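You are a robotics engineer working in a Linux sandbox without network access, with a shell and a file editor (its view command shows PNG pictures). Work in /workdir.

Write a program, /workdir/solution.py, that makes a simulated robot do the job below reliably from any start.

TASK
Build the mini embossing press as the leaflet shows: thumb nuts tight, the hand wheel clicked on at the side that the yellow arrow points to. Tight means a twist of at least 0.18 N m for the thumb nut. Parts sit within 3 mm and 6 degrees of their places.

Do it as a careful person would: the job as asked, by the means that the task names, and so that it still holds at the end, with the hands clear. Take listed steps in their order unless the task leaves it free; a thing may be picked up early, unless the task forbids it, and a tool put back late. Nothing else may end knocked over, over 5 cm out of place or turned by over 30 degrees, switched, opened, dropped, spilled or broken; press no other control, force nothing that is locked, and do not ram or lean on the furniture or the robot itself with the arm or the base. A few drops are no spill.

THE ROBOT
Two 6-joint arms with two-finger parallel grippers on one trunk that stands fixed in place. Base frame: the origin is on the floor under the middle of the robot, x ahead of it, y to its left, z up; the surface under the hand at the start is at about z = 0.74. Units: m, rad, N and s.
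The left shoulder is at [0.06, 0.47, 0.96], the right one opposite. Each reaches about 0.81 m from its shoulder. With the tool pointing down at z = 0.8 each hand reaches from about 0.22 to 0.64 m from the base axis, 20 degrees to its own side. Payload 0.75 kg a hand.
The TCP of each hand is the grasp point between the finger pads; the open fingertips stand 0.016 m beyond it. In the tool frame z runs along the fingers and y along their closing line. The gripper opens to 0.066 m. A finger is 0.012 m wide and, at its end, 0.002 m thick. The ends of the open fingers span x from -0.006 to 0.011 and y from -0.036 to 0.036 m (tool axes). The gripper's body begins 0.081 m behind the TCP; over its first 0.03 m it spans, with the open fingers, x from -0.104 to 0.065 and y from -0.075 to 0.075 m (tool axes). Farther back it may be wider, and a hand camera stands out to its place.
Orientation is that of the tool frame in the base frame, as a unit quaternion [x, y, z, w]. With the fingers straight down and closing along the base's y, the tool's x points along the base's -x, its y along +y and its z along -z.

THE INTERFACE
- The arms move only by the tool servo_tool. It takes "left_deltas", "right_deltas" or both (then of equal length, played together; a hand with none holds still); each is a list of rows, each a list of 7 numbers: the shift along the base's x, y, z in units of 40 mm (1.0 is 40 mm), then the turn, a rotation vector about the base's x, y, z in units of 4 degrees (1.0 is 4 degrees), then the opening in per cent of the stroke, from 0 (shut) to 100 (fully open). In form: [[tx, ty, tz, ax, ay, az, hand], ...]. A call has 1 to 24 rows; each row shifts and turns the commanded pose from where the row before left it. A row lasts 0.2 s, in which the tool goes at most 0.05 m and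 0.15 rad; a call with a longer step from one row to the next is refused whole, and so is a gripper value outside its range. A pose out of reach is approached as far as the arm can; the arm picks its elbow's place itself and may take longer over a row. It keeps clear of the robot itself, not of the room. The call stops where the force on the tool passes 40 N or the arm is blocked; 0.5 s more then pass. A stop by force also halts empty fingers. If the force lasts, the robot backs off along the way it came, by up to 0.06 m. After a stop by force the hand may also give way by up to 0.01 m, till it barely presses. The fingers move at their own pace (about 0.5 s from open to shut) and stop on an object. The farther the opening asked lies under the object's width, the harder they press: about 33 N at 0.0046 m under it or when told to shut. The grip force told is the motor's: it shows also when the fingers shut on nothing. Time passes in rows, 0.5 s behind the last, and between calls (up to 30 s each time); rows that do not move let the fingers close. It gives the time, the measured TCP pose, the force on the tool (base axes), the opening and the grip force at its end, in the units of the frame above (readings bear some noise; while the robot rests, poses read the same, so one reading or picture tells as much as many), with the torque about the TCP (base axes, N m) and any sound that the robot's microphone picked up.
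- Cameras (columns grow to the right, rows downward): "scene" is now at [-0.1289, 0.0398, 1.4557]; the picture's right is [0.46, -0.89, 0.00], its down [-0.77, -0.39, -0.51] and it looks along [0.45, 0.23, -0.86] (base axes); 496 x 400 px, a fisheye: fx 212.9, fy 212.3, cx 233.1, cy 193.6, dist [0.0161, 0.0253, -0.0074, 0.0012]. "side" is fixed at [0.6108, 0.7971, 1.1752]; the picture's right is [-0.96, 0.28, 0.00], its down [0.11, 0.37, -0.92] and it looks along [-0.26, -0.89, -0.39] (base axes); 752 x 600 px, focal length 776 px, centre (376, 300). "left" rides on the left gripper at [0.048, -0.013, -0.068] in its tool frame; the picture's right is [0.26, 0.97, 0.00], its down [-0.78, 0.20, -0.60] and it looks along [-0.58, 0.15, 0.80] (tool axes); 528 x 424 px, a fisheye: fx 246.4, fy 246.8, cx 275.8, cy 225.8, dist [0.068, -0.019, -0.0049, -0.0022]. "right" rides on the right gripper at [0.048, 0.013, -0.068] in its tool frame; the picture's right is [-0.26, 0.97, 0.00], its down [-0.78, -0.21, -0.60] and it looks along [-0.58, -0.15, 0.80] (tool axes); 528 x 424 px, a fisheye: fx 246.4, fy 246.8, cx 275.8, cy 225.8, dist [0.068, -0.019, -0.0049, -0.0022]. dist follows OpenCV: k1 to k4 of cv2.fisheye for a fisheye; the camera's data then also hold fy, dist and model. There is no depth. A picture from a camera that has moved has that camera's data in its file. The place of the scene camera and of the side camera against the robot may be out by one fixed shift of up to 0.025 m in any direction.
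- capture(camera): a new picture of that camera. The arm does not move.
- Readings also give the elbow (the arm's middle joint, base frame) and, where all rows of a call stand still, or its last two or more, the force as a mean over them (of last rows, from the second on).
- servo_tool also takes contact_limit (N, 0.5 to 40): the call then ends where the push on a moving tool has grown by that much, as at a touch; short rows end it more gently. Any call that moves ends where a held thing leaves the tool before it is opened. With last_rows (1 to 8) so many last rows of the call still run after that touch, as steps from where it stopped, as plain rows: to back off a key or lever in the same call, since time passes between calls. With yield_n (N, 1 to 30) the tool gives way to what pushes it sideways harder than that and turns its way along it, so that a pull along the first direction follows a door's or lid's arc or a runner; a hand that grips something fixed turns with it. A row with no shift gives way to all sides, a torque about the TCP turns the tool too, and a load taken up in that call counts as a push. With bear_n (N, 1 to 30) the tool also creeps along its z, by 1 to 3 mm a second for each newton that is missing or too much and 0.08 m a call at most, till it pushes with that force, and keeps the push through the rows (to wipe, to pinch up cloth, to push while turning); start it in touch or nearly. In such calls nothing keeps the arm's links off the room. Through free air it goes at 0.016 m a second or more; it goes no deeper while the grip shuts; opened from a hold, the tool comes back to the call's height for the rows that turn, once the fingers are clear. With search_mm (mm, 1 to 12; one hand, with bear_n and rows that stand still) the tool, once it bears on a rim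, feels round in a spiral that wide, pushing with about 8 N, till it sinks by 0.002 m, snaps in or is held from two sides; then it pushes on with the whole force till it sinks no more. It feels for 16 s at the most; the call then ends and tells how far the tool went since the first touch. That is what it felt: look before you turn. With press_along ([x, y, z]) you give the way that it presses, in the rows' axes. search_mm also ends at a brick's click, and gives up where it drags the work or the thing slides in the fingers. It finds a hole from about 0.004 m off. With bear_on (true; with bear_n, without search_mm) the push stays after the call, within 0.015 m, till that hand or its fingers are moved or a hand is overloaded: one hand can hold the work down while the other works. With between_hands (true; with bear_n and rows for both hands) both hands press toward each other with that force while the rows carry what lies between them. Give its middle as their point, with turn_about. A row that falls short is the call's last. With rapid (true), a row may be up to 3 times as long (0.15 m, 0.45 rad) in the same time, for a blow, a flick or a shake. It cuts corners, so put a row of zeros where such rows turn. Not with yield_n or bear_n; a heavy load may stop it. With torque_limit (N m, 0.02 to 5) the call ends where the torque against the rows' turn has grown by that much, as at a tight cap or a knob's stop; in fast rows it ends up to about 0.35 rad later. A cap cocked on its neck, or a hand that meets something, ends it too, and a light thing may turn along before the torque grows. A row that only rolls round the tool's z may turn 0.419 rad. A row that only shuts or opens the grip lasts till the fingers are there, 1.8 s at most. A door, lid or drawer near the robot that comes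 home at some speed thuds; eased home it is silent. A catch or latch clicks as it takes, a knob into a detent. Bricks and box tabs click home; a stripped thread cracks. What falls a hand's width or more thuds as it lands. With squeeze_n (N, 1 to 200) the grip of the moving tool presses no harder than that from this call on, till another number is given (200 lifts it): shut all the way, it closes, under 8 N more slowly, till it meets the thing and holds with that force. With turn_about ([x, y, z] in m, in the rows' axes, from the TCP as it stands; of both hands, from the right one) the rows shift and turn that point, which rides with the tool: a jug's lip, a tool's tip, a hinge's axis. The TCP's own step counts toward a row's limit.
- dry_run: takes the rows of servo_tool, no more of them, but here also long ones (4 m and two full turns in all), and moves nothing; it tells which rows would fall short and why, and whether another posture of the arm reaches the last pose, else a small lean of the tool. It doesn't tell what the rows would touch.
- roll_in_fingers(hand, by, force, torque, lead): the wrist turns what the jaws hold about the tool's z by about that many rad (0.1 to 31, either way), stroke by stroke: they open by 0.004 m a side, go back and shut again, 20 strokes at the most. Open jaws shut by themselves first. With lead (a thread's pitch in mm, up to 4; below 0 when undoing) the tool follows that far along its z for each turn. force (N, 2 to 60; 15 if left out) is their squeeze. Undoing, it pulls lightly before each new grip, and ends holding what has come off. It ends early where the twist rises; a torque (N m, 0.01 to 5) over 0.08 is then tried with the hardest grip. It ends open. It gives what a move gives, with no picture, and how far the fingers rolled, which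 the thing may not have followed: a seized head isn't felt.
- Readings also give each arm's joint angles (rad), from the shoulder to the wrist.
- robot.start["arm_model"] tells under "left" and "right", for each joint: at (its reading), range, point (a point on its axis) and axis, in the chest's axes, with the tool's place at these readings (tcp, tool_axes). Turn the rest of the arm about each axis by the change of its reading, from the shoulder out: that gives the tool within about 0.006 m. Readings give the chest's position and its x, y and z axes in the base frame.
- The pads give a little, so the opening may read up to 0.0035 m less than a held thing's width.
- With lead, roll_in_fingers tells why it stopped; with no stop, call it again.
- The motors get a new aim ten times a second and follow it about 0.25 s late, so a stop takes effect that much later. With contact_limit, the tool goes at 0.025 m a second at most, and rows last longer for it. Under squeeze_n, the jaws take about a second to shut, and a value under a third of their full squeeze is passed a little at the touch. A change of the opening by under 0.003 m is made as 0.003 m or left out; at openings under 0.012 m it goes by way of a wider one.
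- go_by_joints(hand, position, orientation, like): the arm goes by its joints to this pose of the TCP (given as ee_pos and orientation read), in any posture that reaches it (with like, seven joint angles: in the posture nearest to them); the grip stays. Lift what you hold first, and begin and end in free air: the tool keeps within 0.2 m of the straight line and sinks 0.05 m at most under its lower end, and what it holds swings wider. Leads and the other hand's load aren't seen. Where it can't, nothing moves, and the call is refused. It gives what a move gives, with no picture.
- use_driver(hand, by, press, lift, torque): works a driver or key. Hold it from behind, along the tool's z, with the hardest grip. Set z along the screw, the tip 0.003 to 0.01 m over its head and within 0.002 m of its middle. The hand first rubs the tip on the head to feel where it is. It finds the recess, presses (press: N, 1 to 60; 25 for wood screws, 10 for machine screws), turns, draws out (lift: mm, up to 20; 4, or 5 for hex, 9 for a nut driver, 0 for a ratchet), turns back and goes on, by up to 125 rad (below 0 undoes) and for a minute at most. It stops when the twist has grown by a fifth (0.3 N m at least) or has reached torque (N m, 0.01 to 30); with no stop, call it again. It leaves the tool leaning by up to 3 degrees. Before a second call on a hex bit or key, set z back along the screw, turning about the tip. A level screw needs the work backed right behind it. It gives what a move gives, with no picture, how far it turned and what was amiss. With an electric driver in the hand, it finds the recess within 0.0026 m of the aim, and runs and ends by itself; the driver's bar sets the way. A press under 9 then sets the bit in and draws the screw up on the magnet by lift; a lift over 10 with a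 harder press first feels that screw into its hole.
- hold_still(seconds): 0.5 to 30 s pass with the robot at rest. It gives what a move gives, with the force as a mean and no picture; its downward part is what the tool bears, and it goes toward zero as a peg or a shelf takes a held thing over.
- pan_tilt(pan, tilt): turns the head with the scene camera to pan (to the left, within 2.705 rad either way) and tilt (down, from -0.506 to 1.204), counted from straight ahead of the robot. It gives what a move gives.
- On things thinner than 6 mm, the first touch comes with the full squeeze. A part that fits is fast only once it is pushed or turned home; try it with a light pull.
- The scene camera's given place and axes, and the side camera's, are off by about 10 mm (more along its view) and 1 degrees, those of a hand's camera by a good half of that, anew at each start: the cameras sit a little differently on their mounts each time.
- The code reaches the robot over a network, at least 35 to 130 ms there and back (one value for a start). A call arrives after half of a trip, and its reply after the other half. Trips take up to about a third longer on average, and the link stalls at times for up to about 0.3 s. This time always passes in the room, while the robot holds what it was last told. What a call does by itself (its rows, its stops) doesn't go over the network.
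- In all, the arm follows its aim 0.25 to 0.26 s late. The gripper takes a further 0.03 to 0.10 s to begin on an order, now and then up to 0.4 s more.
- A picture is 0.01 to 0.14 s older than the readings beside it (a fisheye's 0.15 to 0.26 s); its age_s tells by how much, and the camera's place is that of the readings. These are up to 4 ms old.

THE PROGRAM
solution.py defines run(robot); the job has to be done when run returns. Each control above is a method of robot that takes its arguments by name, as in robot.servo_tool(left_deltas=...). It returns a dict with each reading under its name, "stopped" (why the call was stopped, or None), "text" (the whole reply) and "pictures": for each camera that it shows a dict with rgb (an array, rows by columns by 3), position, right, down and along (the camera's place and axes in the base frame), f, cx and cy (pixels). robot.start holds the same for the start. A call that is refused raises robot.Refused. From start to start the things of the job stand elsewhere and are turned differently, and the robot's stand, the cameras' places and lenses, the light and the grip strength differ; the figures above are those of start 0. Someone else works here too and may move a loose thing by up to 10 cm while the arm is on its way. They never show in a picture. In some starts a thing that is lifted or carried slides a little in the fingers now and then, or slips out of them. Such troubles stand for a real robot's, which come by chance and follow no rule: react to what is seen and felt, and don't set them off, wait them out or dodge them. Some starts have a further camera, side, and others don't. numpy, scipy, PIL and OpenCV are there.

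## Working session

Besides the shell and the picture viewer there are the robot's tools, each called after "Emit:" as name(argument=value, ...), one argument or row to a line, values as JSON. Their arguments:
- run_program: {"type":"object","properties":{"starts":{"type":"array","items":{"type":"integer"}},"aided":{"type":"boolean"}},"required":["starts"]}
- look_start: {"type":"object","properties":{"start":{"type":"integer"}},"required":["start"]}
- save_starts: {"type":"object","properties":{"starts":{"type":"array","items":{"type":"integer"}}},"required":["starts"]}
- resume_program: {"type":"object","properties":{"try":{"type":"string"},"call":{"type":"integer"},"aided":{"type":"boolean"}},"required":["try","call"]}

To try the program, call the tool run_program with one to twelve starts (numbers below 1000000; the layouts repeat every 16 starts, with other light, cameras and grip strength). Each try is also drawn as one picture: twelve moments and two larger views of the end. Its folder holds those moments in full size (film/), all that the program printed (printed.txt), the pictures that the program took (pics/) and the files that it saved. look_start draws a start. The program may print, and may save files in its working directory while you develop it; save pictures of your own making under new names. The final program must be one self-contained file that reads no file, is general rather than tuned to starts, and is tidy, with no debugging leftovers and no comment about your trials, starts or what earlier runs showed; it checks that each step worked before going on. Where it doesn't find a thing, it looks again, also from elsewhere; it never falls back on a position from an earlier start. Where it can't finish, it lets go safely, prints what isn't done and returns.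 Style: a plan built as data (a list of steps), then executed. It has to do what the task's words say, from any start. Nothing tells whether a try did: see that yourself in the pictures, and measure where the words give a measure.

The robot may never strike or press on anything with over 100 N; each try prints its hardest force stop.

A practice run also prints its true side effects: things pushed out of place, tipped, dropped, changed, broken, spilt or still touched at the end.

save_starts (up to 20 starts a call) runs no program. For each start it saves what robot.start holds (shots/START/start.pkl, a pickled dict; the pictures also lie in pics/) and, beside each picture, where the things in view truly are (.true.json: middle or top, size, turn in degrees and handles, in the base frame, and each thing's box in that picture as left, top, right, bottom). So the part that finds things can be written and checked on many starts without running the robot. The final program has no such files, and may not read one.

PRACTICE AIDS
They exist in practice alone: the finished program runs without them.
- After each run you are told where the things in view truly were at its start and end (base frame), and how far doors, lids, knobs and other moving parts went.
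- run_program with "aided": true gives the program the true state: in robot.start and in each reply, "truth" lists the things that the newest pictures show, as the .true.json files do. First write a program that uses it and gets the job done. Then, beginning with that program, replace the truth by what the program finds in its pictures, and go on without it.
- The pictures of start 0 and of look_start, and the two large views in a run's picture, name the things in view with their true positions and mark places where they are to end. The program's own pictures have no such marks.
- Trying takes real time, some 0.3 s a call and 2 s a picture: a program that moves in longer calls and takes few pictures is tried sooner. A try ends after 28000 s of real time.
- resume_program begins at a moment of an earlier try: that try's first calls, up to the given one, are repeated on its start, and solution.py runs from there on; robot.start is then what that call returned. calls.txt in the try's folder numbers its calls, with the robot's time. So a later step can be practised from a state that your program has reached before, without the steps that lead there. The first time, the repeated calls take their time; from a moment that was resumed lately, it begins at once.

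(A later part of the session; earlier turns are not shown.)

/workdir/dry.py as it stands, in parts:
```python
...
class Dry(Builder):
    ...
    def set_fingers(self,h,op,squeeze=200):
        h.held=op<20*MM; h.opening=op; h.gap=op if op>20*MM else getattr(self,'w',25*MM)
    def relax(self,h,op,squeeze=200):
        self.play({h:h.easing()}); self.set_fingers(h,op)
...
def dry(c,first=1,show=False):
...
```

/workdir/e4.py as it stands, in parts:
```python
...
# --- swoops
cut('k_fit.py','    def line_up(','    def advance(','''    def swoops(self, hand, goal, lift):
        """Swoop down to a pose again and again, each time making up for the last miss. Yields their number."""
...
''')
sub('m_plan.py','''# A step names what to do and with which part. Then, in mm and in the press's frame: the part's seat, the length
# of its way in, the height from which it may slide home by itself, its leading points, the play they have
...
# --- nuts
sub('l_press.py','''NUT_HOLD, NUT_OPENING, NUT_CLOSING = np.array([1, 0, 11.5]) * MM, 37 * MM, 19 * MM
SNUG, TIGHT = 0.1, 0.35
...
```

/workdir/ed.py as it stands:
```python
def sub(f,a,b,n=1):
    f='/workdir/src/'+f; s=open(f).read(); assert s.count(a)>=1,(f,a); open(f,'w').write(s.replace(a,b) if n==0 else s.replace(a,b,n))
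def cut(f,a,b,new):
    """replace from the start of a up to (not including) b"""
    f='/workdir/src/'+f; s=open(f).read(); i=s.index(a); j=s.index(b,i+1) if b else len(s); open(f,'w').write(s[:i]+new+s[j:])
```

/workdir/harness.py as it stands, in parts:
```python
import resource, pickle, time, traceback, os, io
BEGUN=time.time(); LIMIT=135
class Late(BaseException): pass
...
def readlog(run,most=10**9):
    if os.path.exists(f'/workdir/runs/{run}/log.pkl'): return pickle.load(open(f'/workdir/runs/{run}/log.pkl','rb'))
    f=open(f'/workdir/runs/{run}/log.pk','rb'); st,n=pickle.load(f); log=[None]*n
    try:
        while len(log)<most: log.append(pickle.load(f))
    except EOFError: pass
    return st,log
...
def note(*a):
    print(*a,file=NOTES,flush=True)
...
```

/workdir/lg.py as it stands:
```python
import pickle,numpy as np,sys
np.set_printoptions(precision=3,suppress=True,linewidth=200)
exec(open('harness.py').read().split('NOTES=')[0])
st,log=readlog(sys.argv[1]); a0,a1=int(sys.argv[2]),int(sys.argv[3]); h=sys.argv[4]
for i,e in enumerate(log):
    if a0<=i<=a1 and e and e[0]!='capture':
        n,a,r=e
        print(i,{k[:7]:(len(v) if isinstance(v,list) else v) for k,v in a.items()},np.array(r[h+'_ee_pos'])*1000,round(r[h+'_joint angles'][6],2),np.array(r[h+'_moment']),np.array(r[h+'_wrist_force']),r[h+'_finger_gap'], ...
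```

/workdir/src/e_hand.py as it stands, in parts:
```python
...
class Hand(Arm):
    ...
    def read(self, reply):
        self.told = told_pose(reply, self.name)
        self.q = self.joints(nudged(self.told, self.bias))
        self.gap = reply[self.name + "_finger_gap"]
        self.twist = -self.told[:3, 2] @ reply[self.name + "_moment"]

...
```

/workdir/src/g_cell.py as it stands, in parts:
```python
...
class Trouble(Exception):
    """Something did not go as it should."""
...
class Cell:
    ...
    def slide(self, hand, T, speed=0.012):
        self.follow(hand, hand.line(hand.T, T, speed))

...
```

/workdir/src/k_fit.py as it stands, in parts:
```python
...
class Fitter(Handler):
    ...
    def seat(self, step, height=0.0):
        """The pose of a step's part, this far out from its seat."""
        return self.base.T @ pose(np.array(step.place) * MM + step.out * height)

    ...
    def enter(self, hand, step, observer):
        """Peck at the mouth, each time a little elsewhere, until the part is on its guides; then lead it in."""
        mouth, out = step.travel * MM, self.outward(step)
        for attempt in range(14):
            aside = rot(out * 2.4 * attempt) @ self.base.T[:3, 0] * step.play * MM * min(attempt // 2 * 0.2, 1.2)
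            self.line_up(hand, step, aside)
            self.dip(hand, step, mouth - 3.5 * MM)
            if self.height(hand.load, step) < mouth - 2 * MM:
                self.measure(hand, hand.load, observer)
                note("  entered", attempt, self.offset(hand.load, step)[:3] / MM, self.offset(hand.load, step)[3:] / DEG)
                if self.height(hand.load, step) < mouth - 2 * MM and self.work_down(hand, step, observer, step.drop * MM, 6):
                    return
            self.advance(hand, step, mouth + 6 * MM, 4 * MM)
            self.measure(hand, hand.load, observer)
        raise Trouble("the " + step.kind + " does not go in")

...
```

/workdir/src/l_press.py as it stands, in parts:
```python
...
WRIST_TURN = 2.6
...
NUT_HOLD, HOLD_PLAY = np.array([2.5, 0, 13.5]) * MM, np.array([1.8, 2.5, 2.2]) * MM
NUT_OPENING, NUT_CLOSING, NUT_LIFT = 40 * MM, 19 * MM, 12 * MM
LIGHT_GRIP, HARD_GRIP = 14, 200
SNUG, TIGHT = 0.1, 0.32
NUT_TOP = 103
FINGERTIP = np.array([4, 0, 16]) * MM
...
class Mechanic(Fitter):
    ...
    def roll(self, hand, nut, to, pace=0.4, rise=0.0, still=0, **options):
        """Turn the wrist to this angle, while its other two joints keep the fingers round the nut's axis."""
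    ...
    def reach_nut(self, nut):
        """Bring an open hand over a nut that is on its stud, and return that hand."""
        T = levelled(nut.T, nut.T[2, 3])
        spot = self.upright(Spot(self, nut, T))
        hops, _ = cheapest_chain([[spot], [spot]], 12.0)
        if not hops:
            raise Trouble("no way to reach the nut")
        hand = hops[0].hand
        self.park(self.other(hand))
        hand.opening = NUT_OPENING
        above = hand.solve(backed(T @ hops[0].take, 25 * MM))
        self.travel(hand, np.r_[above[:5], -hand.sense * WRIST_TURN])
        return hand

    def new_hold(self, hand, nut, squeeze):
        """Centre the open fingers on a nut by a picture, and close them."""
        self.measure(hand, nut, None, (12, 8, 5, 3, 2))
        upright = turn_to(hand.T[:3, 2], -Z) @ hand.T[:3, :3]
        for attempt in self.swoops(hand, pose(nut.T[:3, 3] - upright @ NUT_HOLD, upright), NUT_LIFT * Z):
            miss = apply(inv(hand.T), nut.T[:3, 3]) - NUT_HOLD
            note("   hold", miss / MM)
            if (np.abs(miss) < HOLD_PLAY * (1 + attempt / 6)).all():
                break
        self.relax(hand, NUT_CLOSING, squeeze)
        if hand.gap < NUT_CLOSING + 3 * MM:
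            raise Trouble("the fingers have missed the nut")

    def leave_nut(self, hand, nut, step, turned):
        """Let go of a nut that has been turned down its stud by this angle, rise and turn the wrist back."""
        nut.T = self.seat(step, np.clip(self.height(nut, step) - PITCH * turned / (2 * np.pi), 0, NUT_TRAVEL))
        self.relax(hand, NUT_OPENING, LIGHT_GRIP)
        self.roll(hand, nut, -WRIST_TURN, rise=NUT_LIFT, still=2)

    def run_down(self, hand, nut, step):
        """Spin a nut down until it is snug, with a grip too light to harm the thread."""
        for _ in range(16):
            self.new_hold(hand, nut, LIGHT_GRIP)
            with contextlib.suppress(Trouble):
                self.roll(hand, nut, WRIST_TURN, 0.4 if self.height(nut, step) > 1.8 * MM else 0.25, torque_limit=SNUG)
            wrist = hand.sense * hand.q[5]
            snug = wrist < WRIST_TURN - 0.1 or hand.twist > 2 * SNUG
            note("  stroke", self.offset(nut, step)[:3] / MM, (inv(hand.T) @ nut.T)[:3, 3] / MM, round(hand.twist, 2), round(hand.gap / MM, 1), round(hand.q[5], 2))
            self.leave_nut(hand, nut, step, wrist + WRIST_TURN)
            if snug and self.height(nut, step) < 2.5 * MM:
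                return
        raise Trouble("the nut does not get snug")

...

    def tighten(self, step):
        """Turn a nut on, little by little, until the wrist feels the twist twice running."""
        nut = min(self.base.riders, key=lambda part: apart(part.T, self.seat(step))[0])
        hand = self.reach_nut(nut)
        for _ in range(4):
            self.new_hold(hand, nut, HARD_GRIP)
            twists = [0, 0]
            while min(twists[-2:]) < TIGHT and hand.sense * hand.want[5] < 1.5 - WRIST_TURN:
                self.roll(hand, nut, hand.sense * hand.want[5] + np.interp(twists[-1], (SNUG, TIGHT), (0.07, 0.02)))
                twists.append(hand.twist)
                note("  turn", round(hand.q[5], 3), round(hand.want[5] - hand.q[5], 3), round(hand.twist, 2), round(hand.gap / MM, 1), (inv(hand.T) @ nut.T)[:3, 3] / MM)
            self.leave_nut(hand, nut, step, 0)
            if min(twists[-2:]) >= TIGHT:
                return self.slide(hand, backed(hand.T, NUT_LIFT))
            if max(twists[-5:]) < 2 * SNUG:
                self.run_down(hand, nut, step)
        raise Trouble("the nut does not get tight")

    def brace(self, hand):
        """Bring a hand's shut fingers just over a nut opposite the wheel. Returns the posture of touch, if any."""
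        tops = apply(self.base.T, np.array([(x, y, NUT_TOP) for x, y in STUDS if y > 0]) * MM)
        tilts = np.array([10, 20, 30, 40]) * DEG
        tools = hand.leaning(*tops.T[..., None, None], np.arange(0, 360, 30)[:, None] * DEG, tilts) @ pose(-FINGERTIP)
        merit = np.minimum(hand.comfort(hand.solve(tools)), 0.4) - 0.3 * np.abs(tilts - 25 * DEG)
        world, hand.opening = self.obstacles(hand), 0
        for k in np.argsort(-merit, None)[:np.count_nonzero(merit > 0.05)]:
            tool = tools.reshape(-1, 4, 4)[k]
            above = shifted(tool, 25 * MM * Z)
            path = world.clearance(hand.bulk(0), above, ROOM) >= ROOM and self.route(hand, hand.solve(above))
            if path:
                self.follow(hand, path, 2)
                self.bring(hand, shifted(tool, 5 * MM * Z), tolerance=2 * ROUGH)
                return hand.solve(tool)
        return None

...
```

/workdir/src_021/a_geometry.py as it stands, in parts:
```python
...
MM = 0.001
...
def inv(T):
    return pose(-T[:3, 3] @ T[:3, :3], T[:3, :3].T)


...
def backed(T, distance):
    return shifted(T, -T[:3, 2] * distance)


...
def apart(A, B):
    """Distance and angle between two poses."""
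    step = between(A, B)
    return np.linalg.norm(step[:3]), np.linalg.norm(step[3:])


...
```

View /workdir/runs/022_start40/film.png

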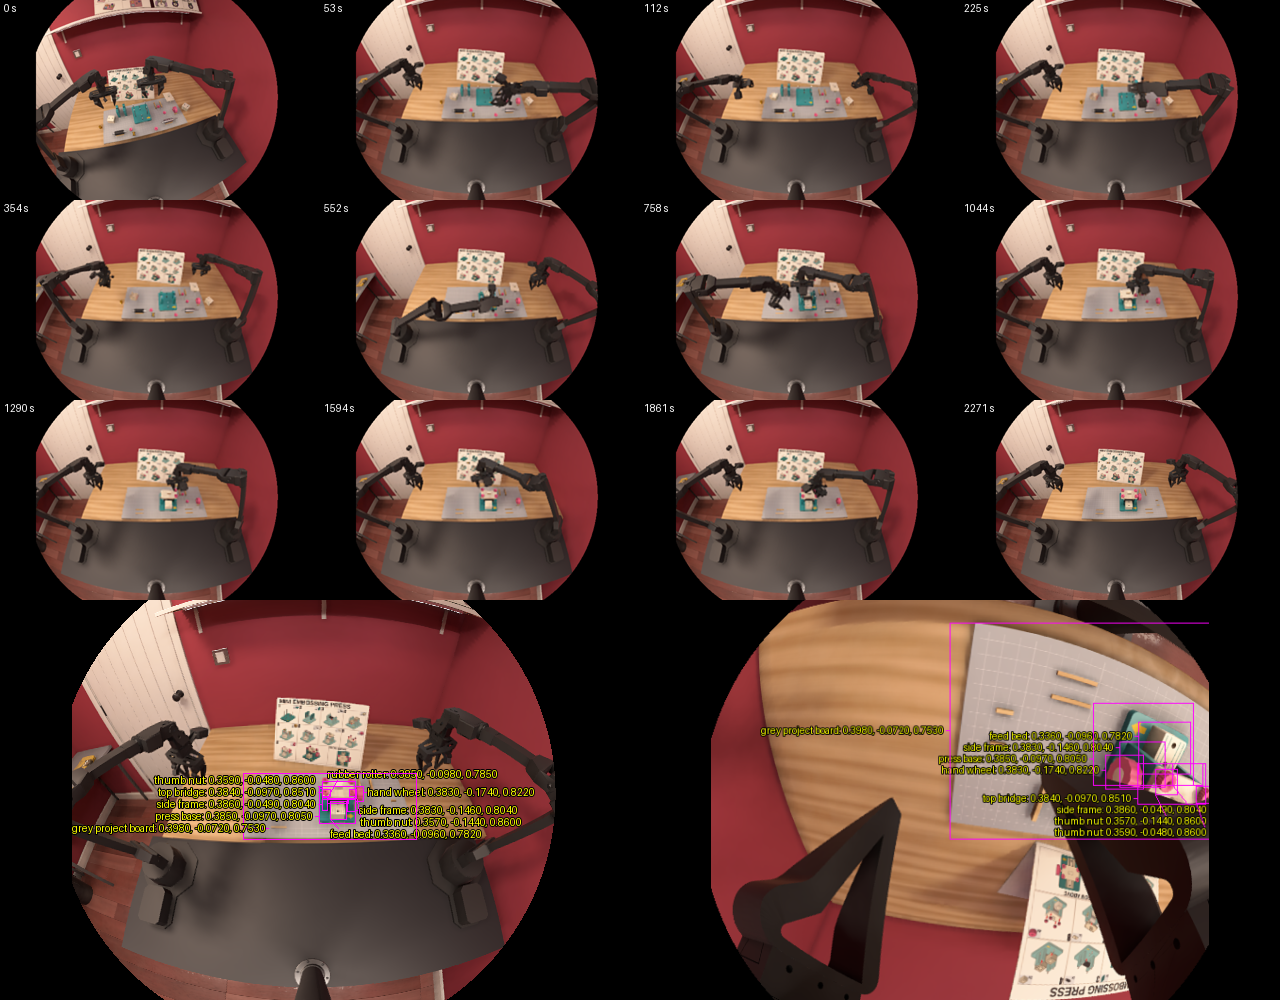

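```bash
cd /workdir; python lg.py 022_start40 724 731 right | cut -c1-200; N=runs/022_start40/notes.txt; grep -B5 "STOPPED 730" $N | cut -c1-120; awk '/MARK 19 /,/MARK 20 /' $N | grep -vE "trim|measure" | cut -c1-100 | sed 's/  */ /g' | tr '\n' '|'; python - <<'E'
import os,pickle,numpy as np,time
exec(open('harness.py').read().split('NOTES=')[0])
for s in (34,35,36,37,39,40,42,45):
    st,log=readlog(f'021_start{s}'); G={}
    for n,a,r in log:
        if a.get('squeeze_n')==200:
            h='left' if 'left_deltas' in a else 'right'; o=a[h+'_deltas'][-1][6]
            if o<30 and r[h+'_finger_gap']>0.01: G.setdefault((h,round(o)),[]).append(r[h+'_grip_force'])
    print(s,{k:round(float(np.median(v)),1) for k,v in G.items() if len(v)>1})
E
```

```text
725 {'right_d': 16} [413.2 -43.8 876.3] -2.61 [-0.18  0.08  0.  ] [0.3 0.5 2.8] 0.0402 0.1 1688.2
726 {'right_d': 16} [413.2 -46.3 870.9] -2.61 [-0.17  0.03  0.02] [-3.2 -4.7  1.8] 0.0402 0.0 1692.0
727 {'right_d': 5, 'squeeze': 14} [411.8 -44.8 871.9] -2.61 [-0.23  0.05  0.07] [ 1.6  5.1 -0.4] 0.0244 12.0 1694.8
728 {'right_d': 23, 'rapid': True, 'torque_': 0.1} [412.4 -35.1 879.3] 2.59 [ 0.03 -0.03  0.21] [11.8 17.6  0.4] 0.0199 4.0 1702.9
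729 {'right_d': 6, 'squeeze': 14} [413.9 -36.6 885.6] 2.59 [ 0.07  0.05 -0.03] [-2.2 -2.9 -0.1] 0.0188 0.0 1704.6
730 {'left_de': 3} [413.9 -36.6 885.6] 2.59 [0.09 0.   0.03] [-2.5 -2.1 -0.5] 0.0188 0.0 1705.8
731 {'right_d': 3} [413.1 -36.9 886.2] 2.59 [ 0.13 -0.14 -0.01] [ 1.5  2.4 -4.4] 0.0398 0.1 1707.0
  stroke [ 0.72 -0.17  1.39] [ 2.14  0.39 15.71] 0.06 24.2 2.6
  measure 1 0.83 [0.85 0.83] [ 0.96 -0.3   0.17] [ 0.2   0.41 -0.  ] [ 0.26 -0.12  0.06]
   hold [-1.4   1.    3.62]
   hold [-0.53 -1.44 -1.81]
  stroke [ 0.74 -0.12  0.64] [-8.68  2.66 20.14] 0.21 19.9 2.58
   STOPPED 730 stopped in row 4 (right hand): the held thing left the tool; the commanded pose is now the measured one
MARK 19 984 2104.5 cpu 49 21:41 298|STEP wheel (0, -63, 56.4) ['right0'] 0.21 2104 984| locate wheel 0.85 0.85 [-0.03 0.02 1.18] [0.44 0. 0.47] False| locate wheel 0.85 0.85 [-0.11 -0.08 -0.78] [ 0.21 0. -0.13] False| gap 51.4 53.4| locate wheel 0.72 0.72 [ 0.18 0.68 -0. ] [-0.29 -0.02 -0.15] True| locate wheel 0.74 0.74 [0.13 0.13 0.49] [-0.13 0. -0.05] False| observer 0.75| swoop 1.49 [ -1.35 -17.31 -0.64] [0.24 0.2 0.03]| swoop 1.0 [ -1. -16.29 -0.06] [-0.1 0.19 -0.45]| swoop 1.25 [ 1.03 -15.73 0.72] [-0.09 0.03 0.03]| swoop 0.22 [ -0.21 -14.09 0.07] [0.24 0.2 0.2 ]| dip [ 0.43 -12.18 -0.94] [ 0.14 0.45 -0.44]| advance 19.2 [ 1.61 -17.68 0.6 ] [ 0.33 -0.53 0.02]| swoop 0.37 [ -0.08 -16.36 0.36] [-0.1 -0.18 0.01]| dip [ 1.4 -12.2 -1.56] [-0.03 0.08 -0.55]| advance 19.2 [ 2. -18.1 0.29] [ 0.32 -0.25 -0.07]| swoop 1.22 [ -0.07 -16.99 -1.41] [-0.38 0.03 0.07]| swoop 0.82 [ 0.84 -15.17 -0.15] [ 0.03 0.12 -0.08]| swoop 0.44 [ 0.3 -16.14 0.13] [ 0.36 -0.2 -0.01]| dip [ 0.66 -11.66 0.65] [ 0.34 -0.03 -0.49]| advance 19.2 [ -0.09 -17.76 0.83] [-0.21 -0.13 0.23]| swoop 0.44 [ -0.04 -15.83 0.57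] [-0.36 -0.03 -0.05]| dip [ 2.15 -12.08 0.07] [-0.03 0.47 -0.68]| advance 19.2 [ 1.95 -17.59 0.65] [ 0.48 -0.01 -0.21]| swoop 0.7 [ 0.28 -15.71 0.12] [ 0.36 0.12 -0.26]| swoop 1.33 [ -0.8 -15.43 -1.34] [-0.05 0.03 0.22]| swoop 0.52 [ -0.57 -16.34 0.42] [-0.13 -0.05 0.22]| dip [ 1.14 -12.29 -0.85] [-0.22 0.52 -0.57]| advance 19.2 [ 1.91 -16.8 0.96] [ 0.29 -0.13 -0.18]| swoop 1.42 [ 1.68 -15.99 -0.7 ] [-0.02 0. 0.25]| swoop 0.89 [ -0.5 -14.9 0.06] [-0.12 -0.08 -0.32]| swoop 0.33 [ 0.17 -15.18 0.06] [-0.11 -0.08 -0.24]| dip [ 1.32 -12.3 -0.54] [ 0.04 0.25 -0.71]| advance 19.2 [ 1.83 -18.63 1.93] [ 0.65 -0.15 0.09]| swoop 0.75 [ 0.21 -17.05 -0.08] [0.02 0.18 0.17]| swoop 0.71 [ -0.83 -15.54 0.78] [ 0. -0.14 -0.16]| swoop 0.71 [ -0.87 -15.4 0.62] [0.01 0.19 0.01]| dip [-1.25 -4.78 2.7 ] [ 0.97 0.21 -0.62]| entered 6 [-1.61 -4.45 2.41] [ 1.12 0.76 -0.45]| brace [ 1.04 0.71 1.14 -0.02 0.96 1.03]| pushed 0.0 [ 0.11 -0.19 1.13] [0.09 0. 0.06] [360.06 -44.29 885.04]| pushed 1.5 [0.39 0.18 1.23] [0.34 0.09 0.06] [360.06 -44.29 884.94]| pushed 3.0 [0.54 0.36 1.36] [ 0.66 0.26 -0.42] [360.17 -44.1 884.85]| pushed 4.5 [0.95 0.66 1.42] [ 1.07 0.36 -0.74] [360.18 -44. 884.76]| SOUND 1056 snap| pushed 6.0 [0.25 1.59 1.7 ] [ 1.63 0.95 -1.54] [360.22 -44.21 884.7 ]| pulled [-0.43 -3.58 0.95]| back [-0.11 0.06 2.02]| seated [-0.15 0.17 0.15] [-1.07 -0.4 -0.14]|MARK 20 1063 2261.9 cpu 54 21:47 298|34 {('right', 0): 32.9, ('left', 0): 32.8, ('right', 29): 25.4}
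35 {('left', 0): 32.8, ('right', 0): 33.0, ('right', 29): 25.9}
36 {('left', 0): 33.0, ('right', 0): 32.8, ('right', 29): 32.2, ('left', 29): 32.0}
37 {('left', 0): 33.0, ('right', 0): 33.2, ('left', 29): 31.8}
39 {('left', 0): 33.3, ('right', 0): 32.8, ('right', 29): 32.5, ('left', 29): 31.9}
40 {('right', 0): 30.9, ('left', 0): 30.9, ('right', 29): 24.1}
42 {('right', 0): 33.0, ('left', 0): 32.9}
45 {('right', 0): 30.2, ('left', 0): 30.0, ('right', 29): 29.1}
```

```bash
cd /workdir; python - <<'E'
import re,glob,collections,numpy as np
np.set_printoptions(precision=1,suppress=True)
A=collections.defaultdict(list); O=collections.defaultdict(list)
for f in sorted(glob.glob('runs/02[12]*/notes.txt')):
    k=None
    for l in open(f):
        if l.startswith('STEP'): k=l.split()[1]
        if l.startswith('  entered'):
            v=np.array(re.findall(r'-?\d+\.?\d*',l),float); A[k].append(int(v[0])); O[k].append(v[1:4])
        if l.startswith('TROUBLE'): A['T'].append(f[9:16]+':'+l[8:48])
for k in A:
    if k!='T': print(k,A[k],np.mean(O[k],0),np.std(O[k],0))
print(collections.Counter(re.sub(r'\d+','',t[8:]) for t in A['T']))
E
awk '/MARK 19 /,/MARK 20 /' runs/021_start36/notes.txt | grep -E "swoop|dip|entered|pushed|seated" | cut -c1-60 | sed 's/  */ /g' | tr '\n' '|'
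```

```text
frame [0, 0, 0, 0, 0, 0, 0, 9, 0, 0, 0, 0, 0, 0, 0, 0, 0] [-0.8  0.2 89.1] [0.5 0.6 1. ]
rubber [0, 0, 0, 0, 0, 0, 0, 0, 0] [-0.6  0.6 58.1] [0.3 1.2 1.5]
bed [0, 0, 0, 0, 0, 0, 8, 0, 0, 0, 0, 0, 0, 0, 0, 0] [-0.6 -0.1 10.3] [0.5 0.6 1.9]
block [0, 0, 0, 0, 0, 0, 5, 0, 0, 0, 0, 0, 0, 0, 0, 0, 0, 0] [-0.5  0.1 46.3] [0.4 0.9 1.4]
steel [0, 0, 0, 0, 0, 0, 0, 0, 0] [-0.4 -1.  20.2] [0.2 0.7 0.9]
bridge [0, 0, 0, 0, 0, 0, 0, 0, 0] [-0.6 -0.7 10.9] [0.3 0.7 0.7]
wheel [0, 0, 6] [-1.3 -4.5  2.3] [0.2 0.7 0.2]
Counter({'stopped in row  (left hand): the held t': 7, 'stopped in row  (right hand): the held ': 4, 'the nut is not where it should be on the': 3, 'no way to bring the bed to its place ': 3, 'no way to reach the nut       return ': 3, 'the nut is not where it should be  ay ': 2, 'the nut is not where it should be    ': 2, 'the bed is not where it should be    ': 1, 'the block is not where it should be  ': 1, 'stopped in row  (right hand): the force': 1})
 swoop 0.42 [ -0.41 -14.97 0.07] [ 0.52 0.07 -0.19]| dip [-1.15 -4.67 2.18] [ 1.1 0.27 -0.32]| entered 0 [-1.04 -5.4 2.39] [ 0.45 0.27 -0.87]| pushed 0.0 [ 0.69 -0.65 0.16] [-0.55 0.16 0.05] [-10.8,| pushed 1.5 [ 0.9 -0.47 0.24] [-0.47 0.41 -0.11] [0.8, -| pushed 3.0 [ 0.95 -0.3 0.2 ] [ 0.18 0.58 -0.33] [5.7, -| pushed 4.5 [ 0.9 -0.1 0.64] [ 0.51 0.92 -0.72] [-8.1, | pushed 6.0 [0.09 0.71 1.29] [ 1. 1.41 -1.11] [-4.2, -18| seated [-0.1 -2.2 0.16] [-0.17 -0.08 -0.02]|
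```

```bash
cd /workdir; cat > e5.py <<'E'
from ed import *
sub('l_press.py','40 * MM, 19 * MM, 12 * MM','40 * MM, 14 * MM, 12 * MM')
sub('l_press.py','''LIGHT_GRIP, HARD_GRIP = 14, 200
SNUG, TIGHT = 0.1, 0.32
''','''NUT_GRIPPED, FACET = 22 * MM, 0.6
LIGHT_GRIP, HARD_GRIP = 20, 200
# Twists as the wrist reads them, with its own friction of some 0.04 N m.
SNUG, TIGHT_ENOUGH, TIGHT = 0.1, 0.24, 0.3
''')
sub('l_press.py','if hand.gap < NUT_CLOSING + 3 * MM:','if hand.gap < NUT_GRIPPED:')
sub('l_press.py','''        self.relax(hand, NUT_OPENING, LIGHT_GRIP)
''','''        hand.opening = NUT_OPENING
        self.relax(hand, NUT_OPENING)
''')
sub('l_press.py','snug = wrist < WRIST_TURN - 0.1 or hand.twist > 2 * SNUG','snug = wrist < WRIST_TURN - 0.1 or hand.twist > 2 * SNUG or hand.gap < NUT_GRIPPED')
cut('l_press.py','    def tighten(','    def brace(','''    def wring(self, hand, nut):
        """Turn a nut on, little by little, until it is tight or the twist has not grown over
        a whole facet of its rim. Returns the greatest twist that was felt for a while."""
        twists, peak = [0, 0], 0
        wrist = peak_at = hand.sense * hand.want[5]
        while peak < TIGHT and wrist < min(peak_at + FACET, WRIST_TURN) and hand.gap > NUT_GRIPPED:
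            wrist += np.interp(twists[-1], (SNUG, TIGHT), (0.07, 0.025))
            self.roll(hand, nut, wrist)
            twists.append(hand.twist)
            note("  turn", round(hand.q[5], 3), round(hand.want[5] - hand.q[5], 3), round(hand.twist, 2), round(hand.gap / MM, 1), (inv(hand.T) @ nut.T)[:3, 3] / MM)
            if np.mean(twists[-3:]) > peak:
                peak, peak_at = np.mean(twists[-3:]), wrist
        return peak

    def tighten(self, step):
        nut = min(self.base.riders, key=lambda part: apart(part.T, self.seat(step))[0])
        hand = self.reach_nut(nut)
        for _ in range(4):
            self.new_hold(hand, nut, HARD_GRIP)
            twist = self.wring(hand, nut)
            note("  wrung", round(twist, 3))
            self.leave_nut(hand, nut, step, 0)
            if twist >= TIGHT_ENOUGH:
                return self.slide(hand, backed(hand.T, NUT_LIFT))
            if twist < 1.5 * SNUG:
                self.run_down(hand, nut, step)
        raise Trouble("the nut does not get tight")

''')
sub('k_fit.py','min(attempt // 2 * 0.2, 1.2)','0.5 * np.sqrt(attempt)')
sub('m_plan.py','(0, -63, 56.4)','(0, -63, 57)')
E
python e5.py; python - <<'E'
s=open('/workdir/dry.py').read()
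s=s.replace("h.gap=op if op>20*MM else getattr(self,'w',25*MM)","h.gap=op if op>20*MM else (25*MM if op else getattr(self,'w',25*MM))")
open('/workdir/dry.py','w').write(s)
E
export OMP_NUM_THREADS=1; timeout 500 python dry.py 021_start42 021_start38:1; sed -i 's/LIMIT=135/LIMIT=140/' harness.py; ./build.sh x4.py
```

```text
021_start42 bas:[-40. -24.]['nut'];[-40. -24.][]|fra:l24 0.3|fra:l0 0.2|rub:l12 0.3|bed:l6 1.7|bed:r6 0.2|blo:l30 1.1|blo:l0 0.9|ste:r10 0.1|bri:r12 1.2|nut:r0 0.4|nut:r0 0.5|nut:l0 0.6|nut:l0 0.6|whe:r0 0.2;braceTrue t=1016 314
021_start38 bas:[-104.  -32.]['nut', 'nut'];[-104.  -32.]['nut'];[-104.  -32.][]|fra:l30 0.4|fra:l6 0.2|rub:l0 0.2|bed:r6 2.1|bed:l18 0.4|blo:l24 1.2|blo:l48 3.9;l48 1.8|ste:r10 0.1|bri:r6 0.6|nut:r0 0.5|nut:r0 0.5|nut:l0 0.4|nut:l0 0.4|whe:r6 0.2;braceTrue t=1053 314
2524 solution.py
```

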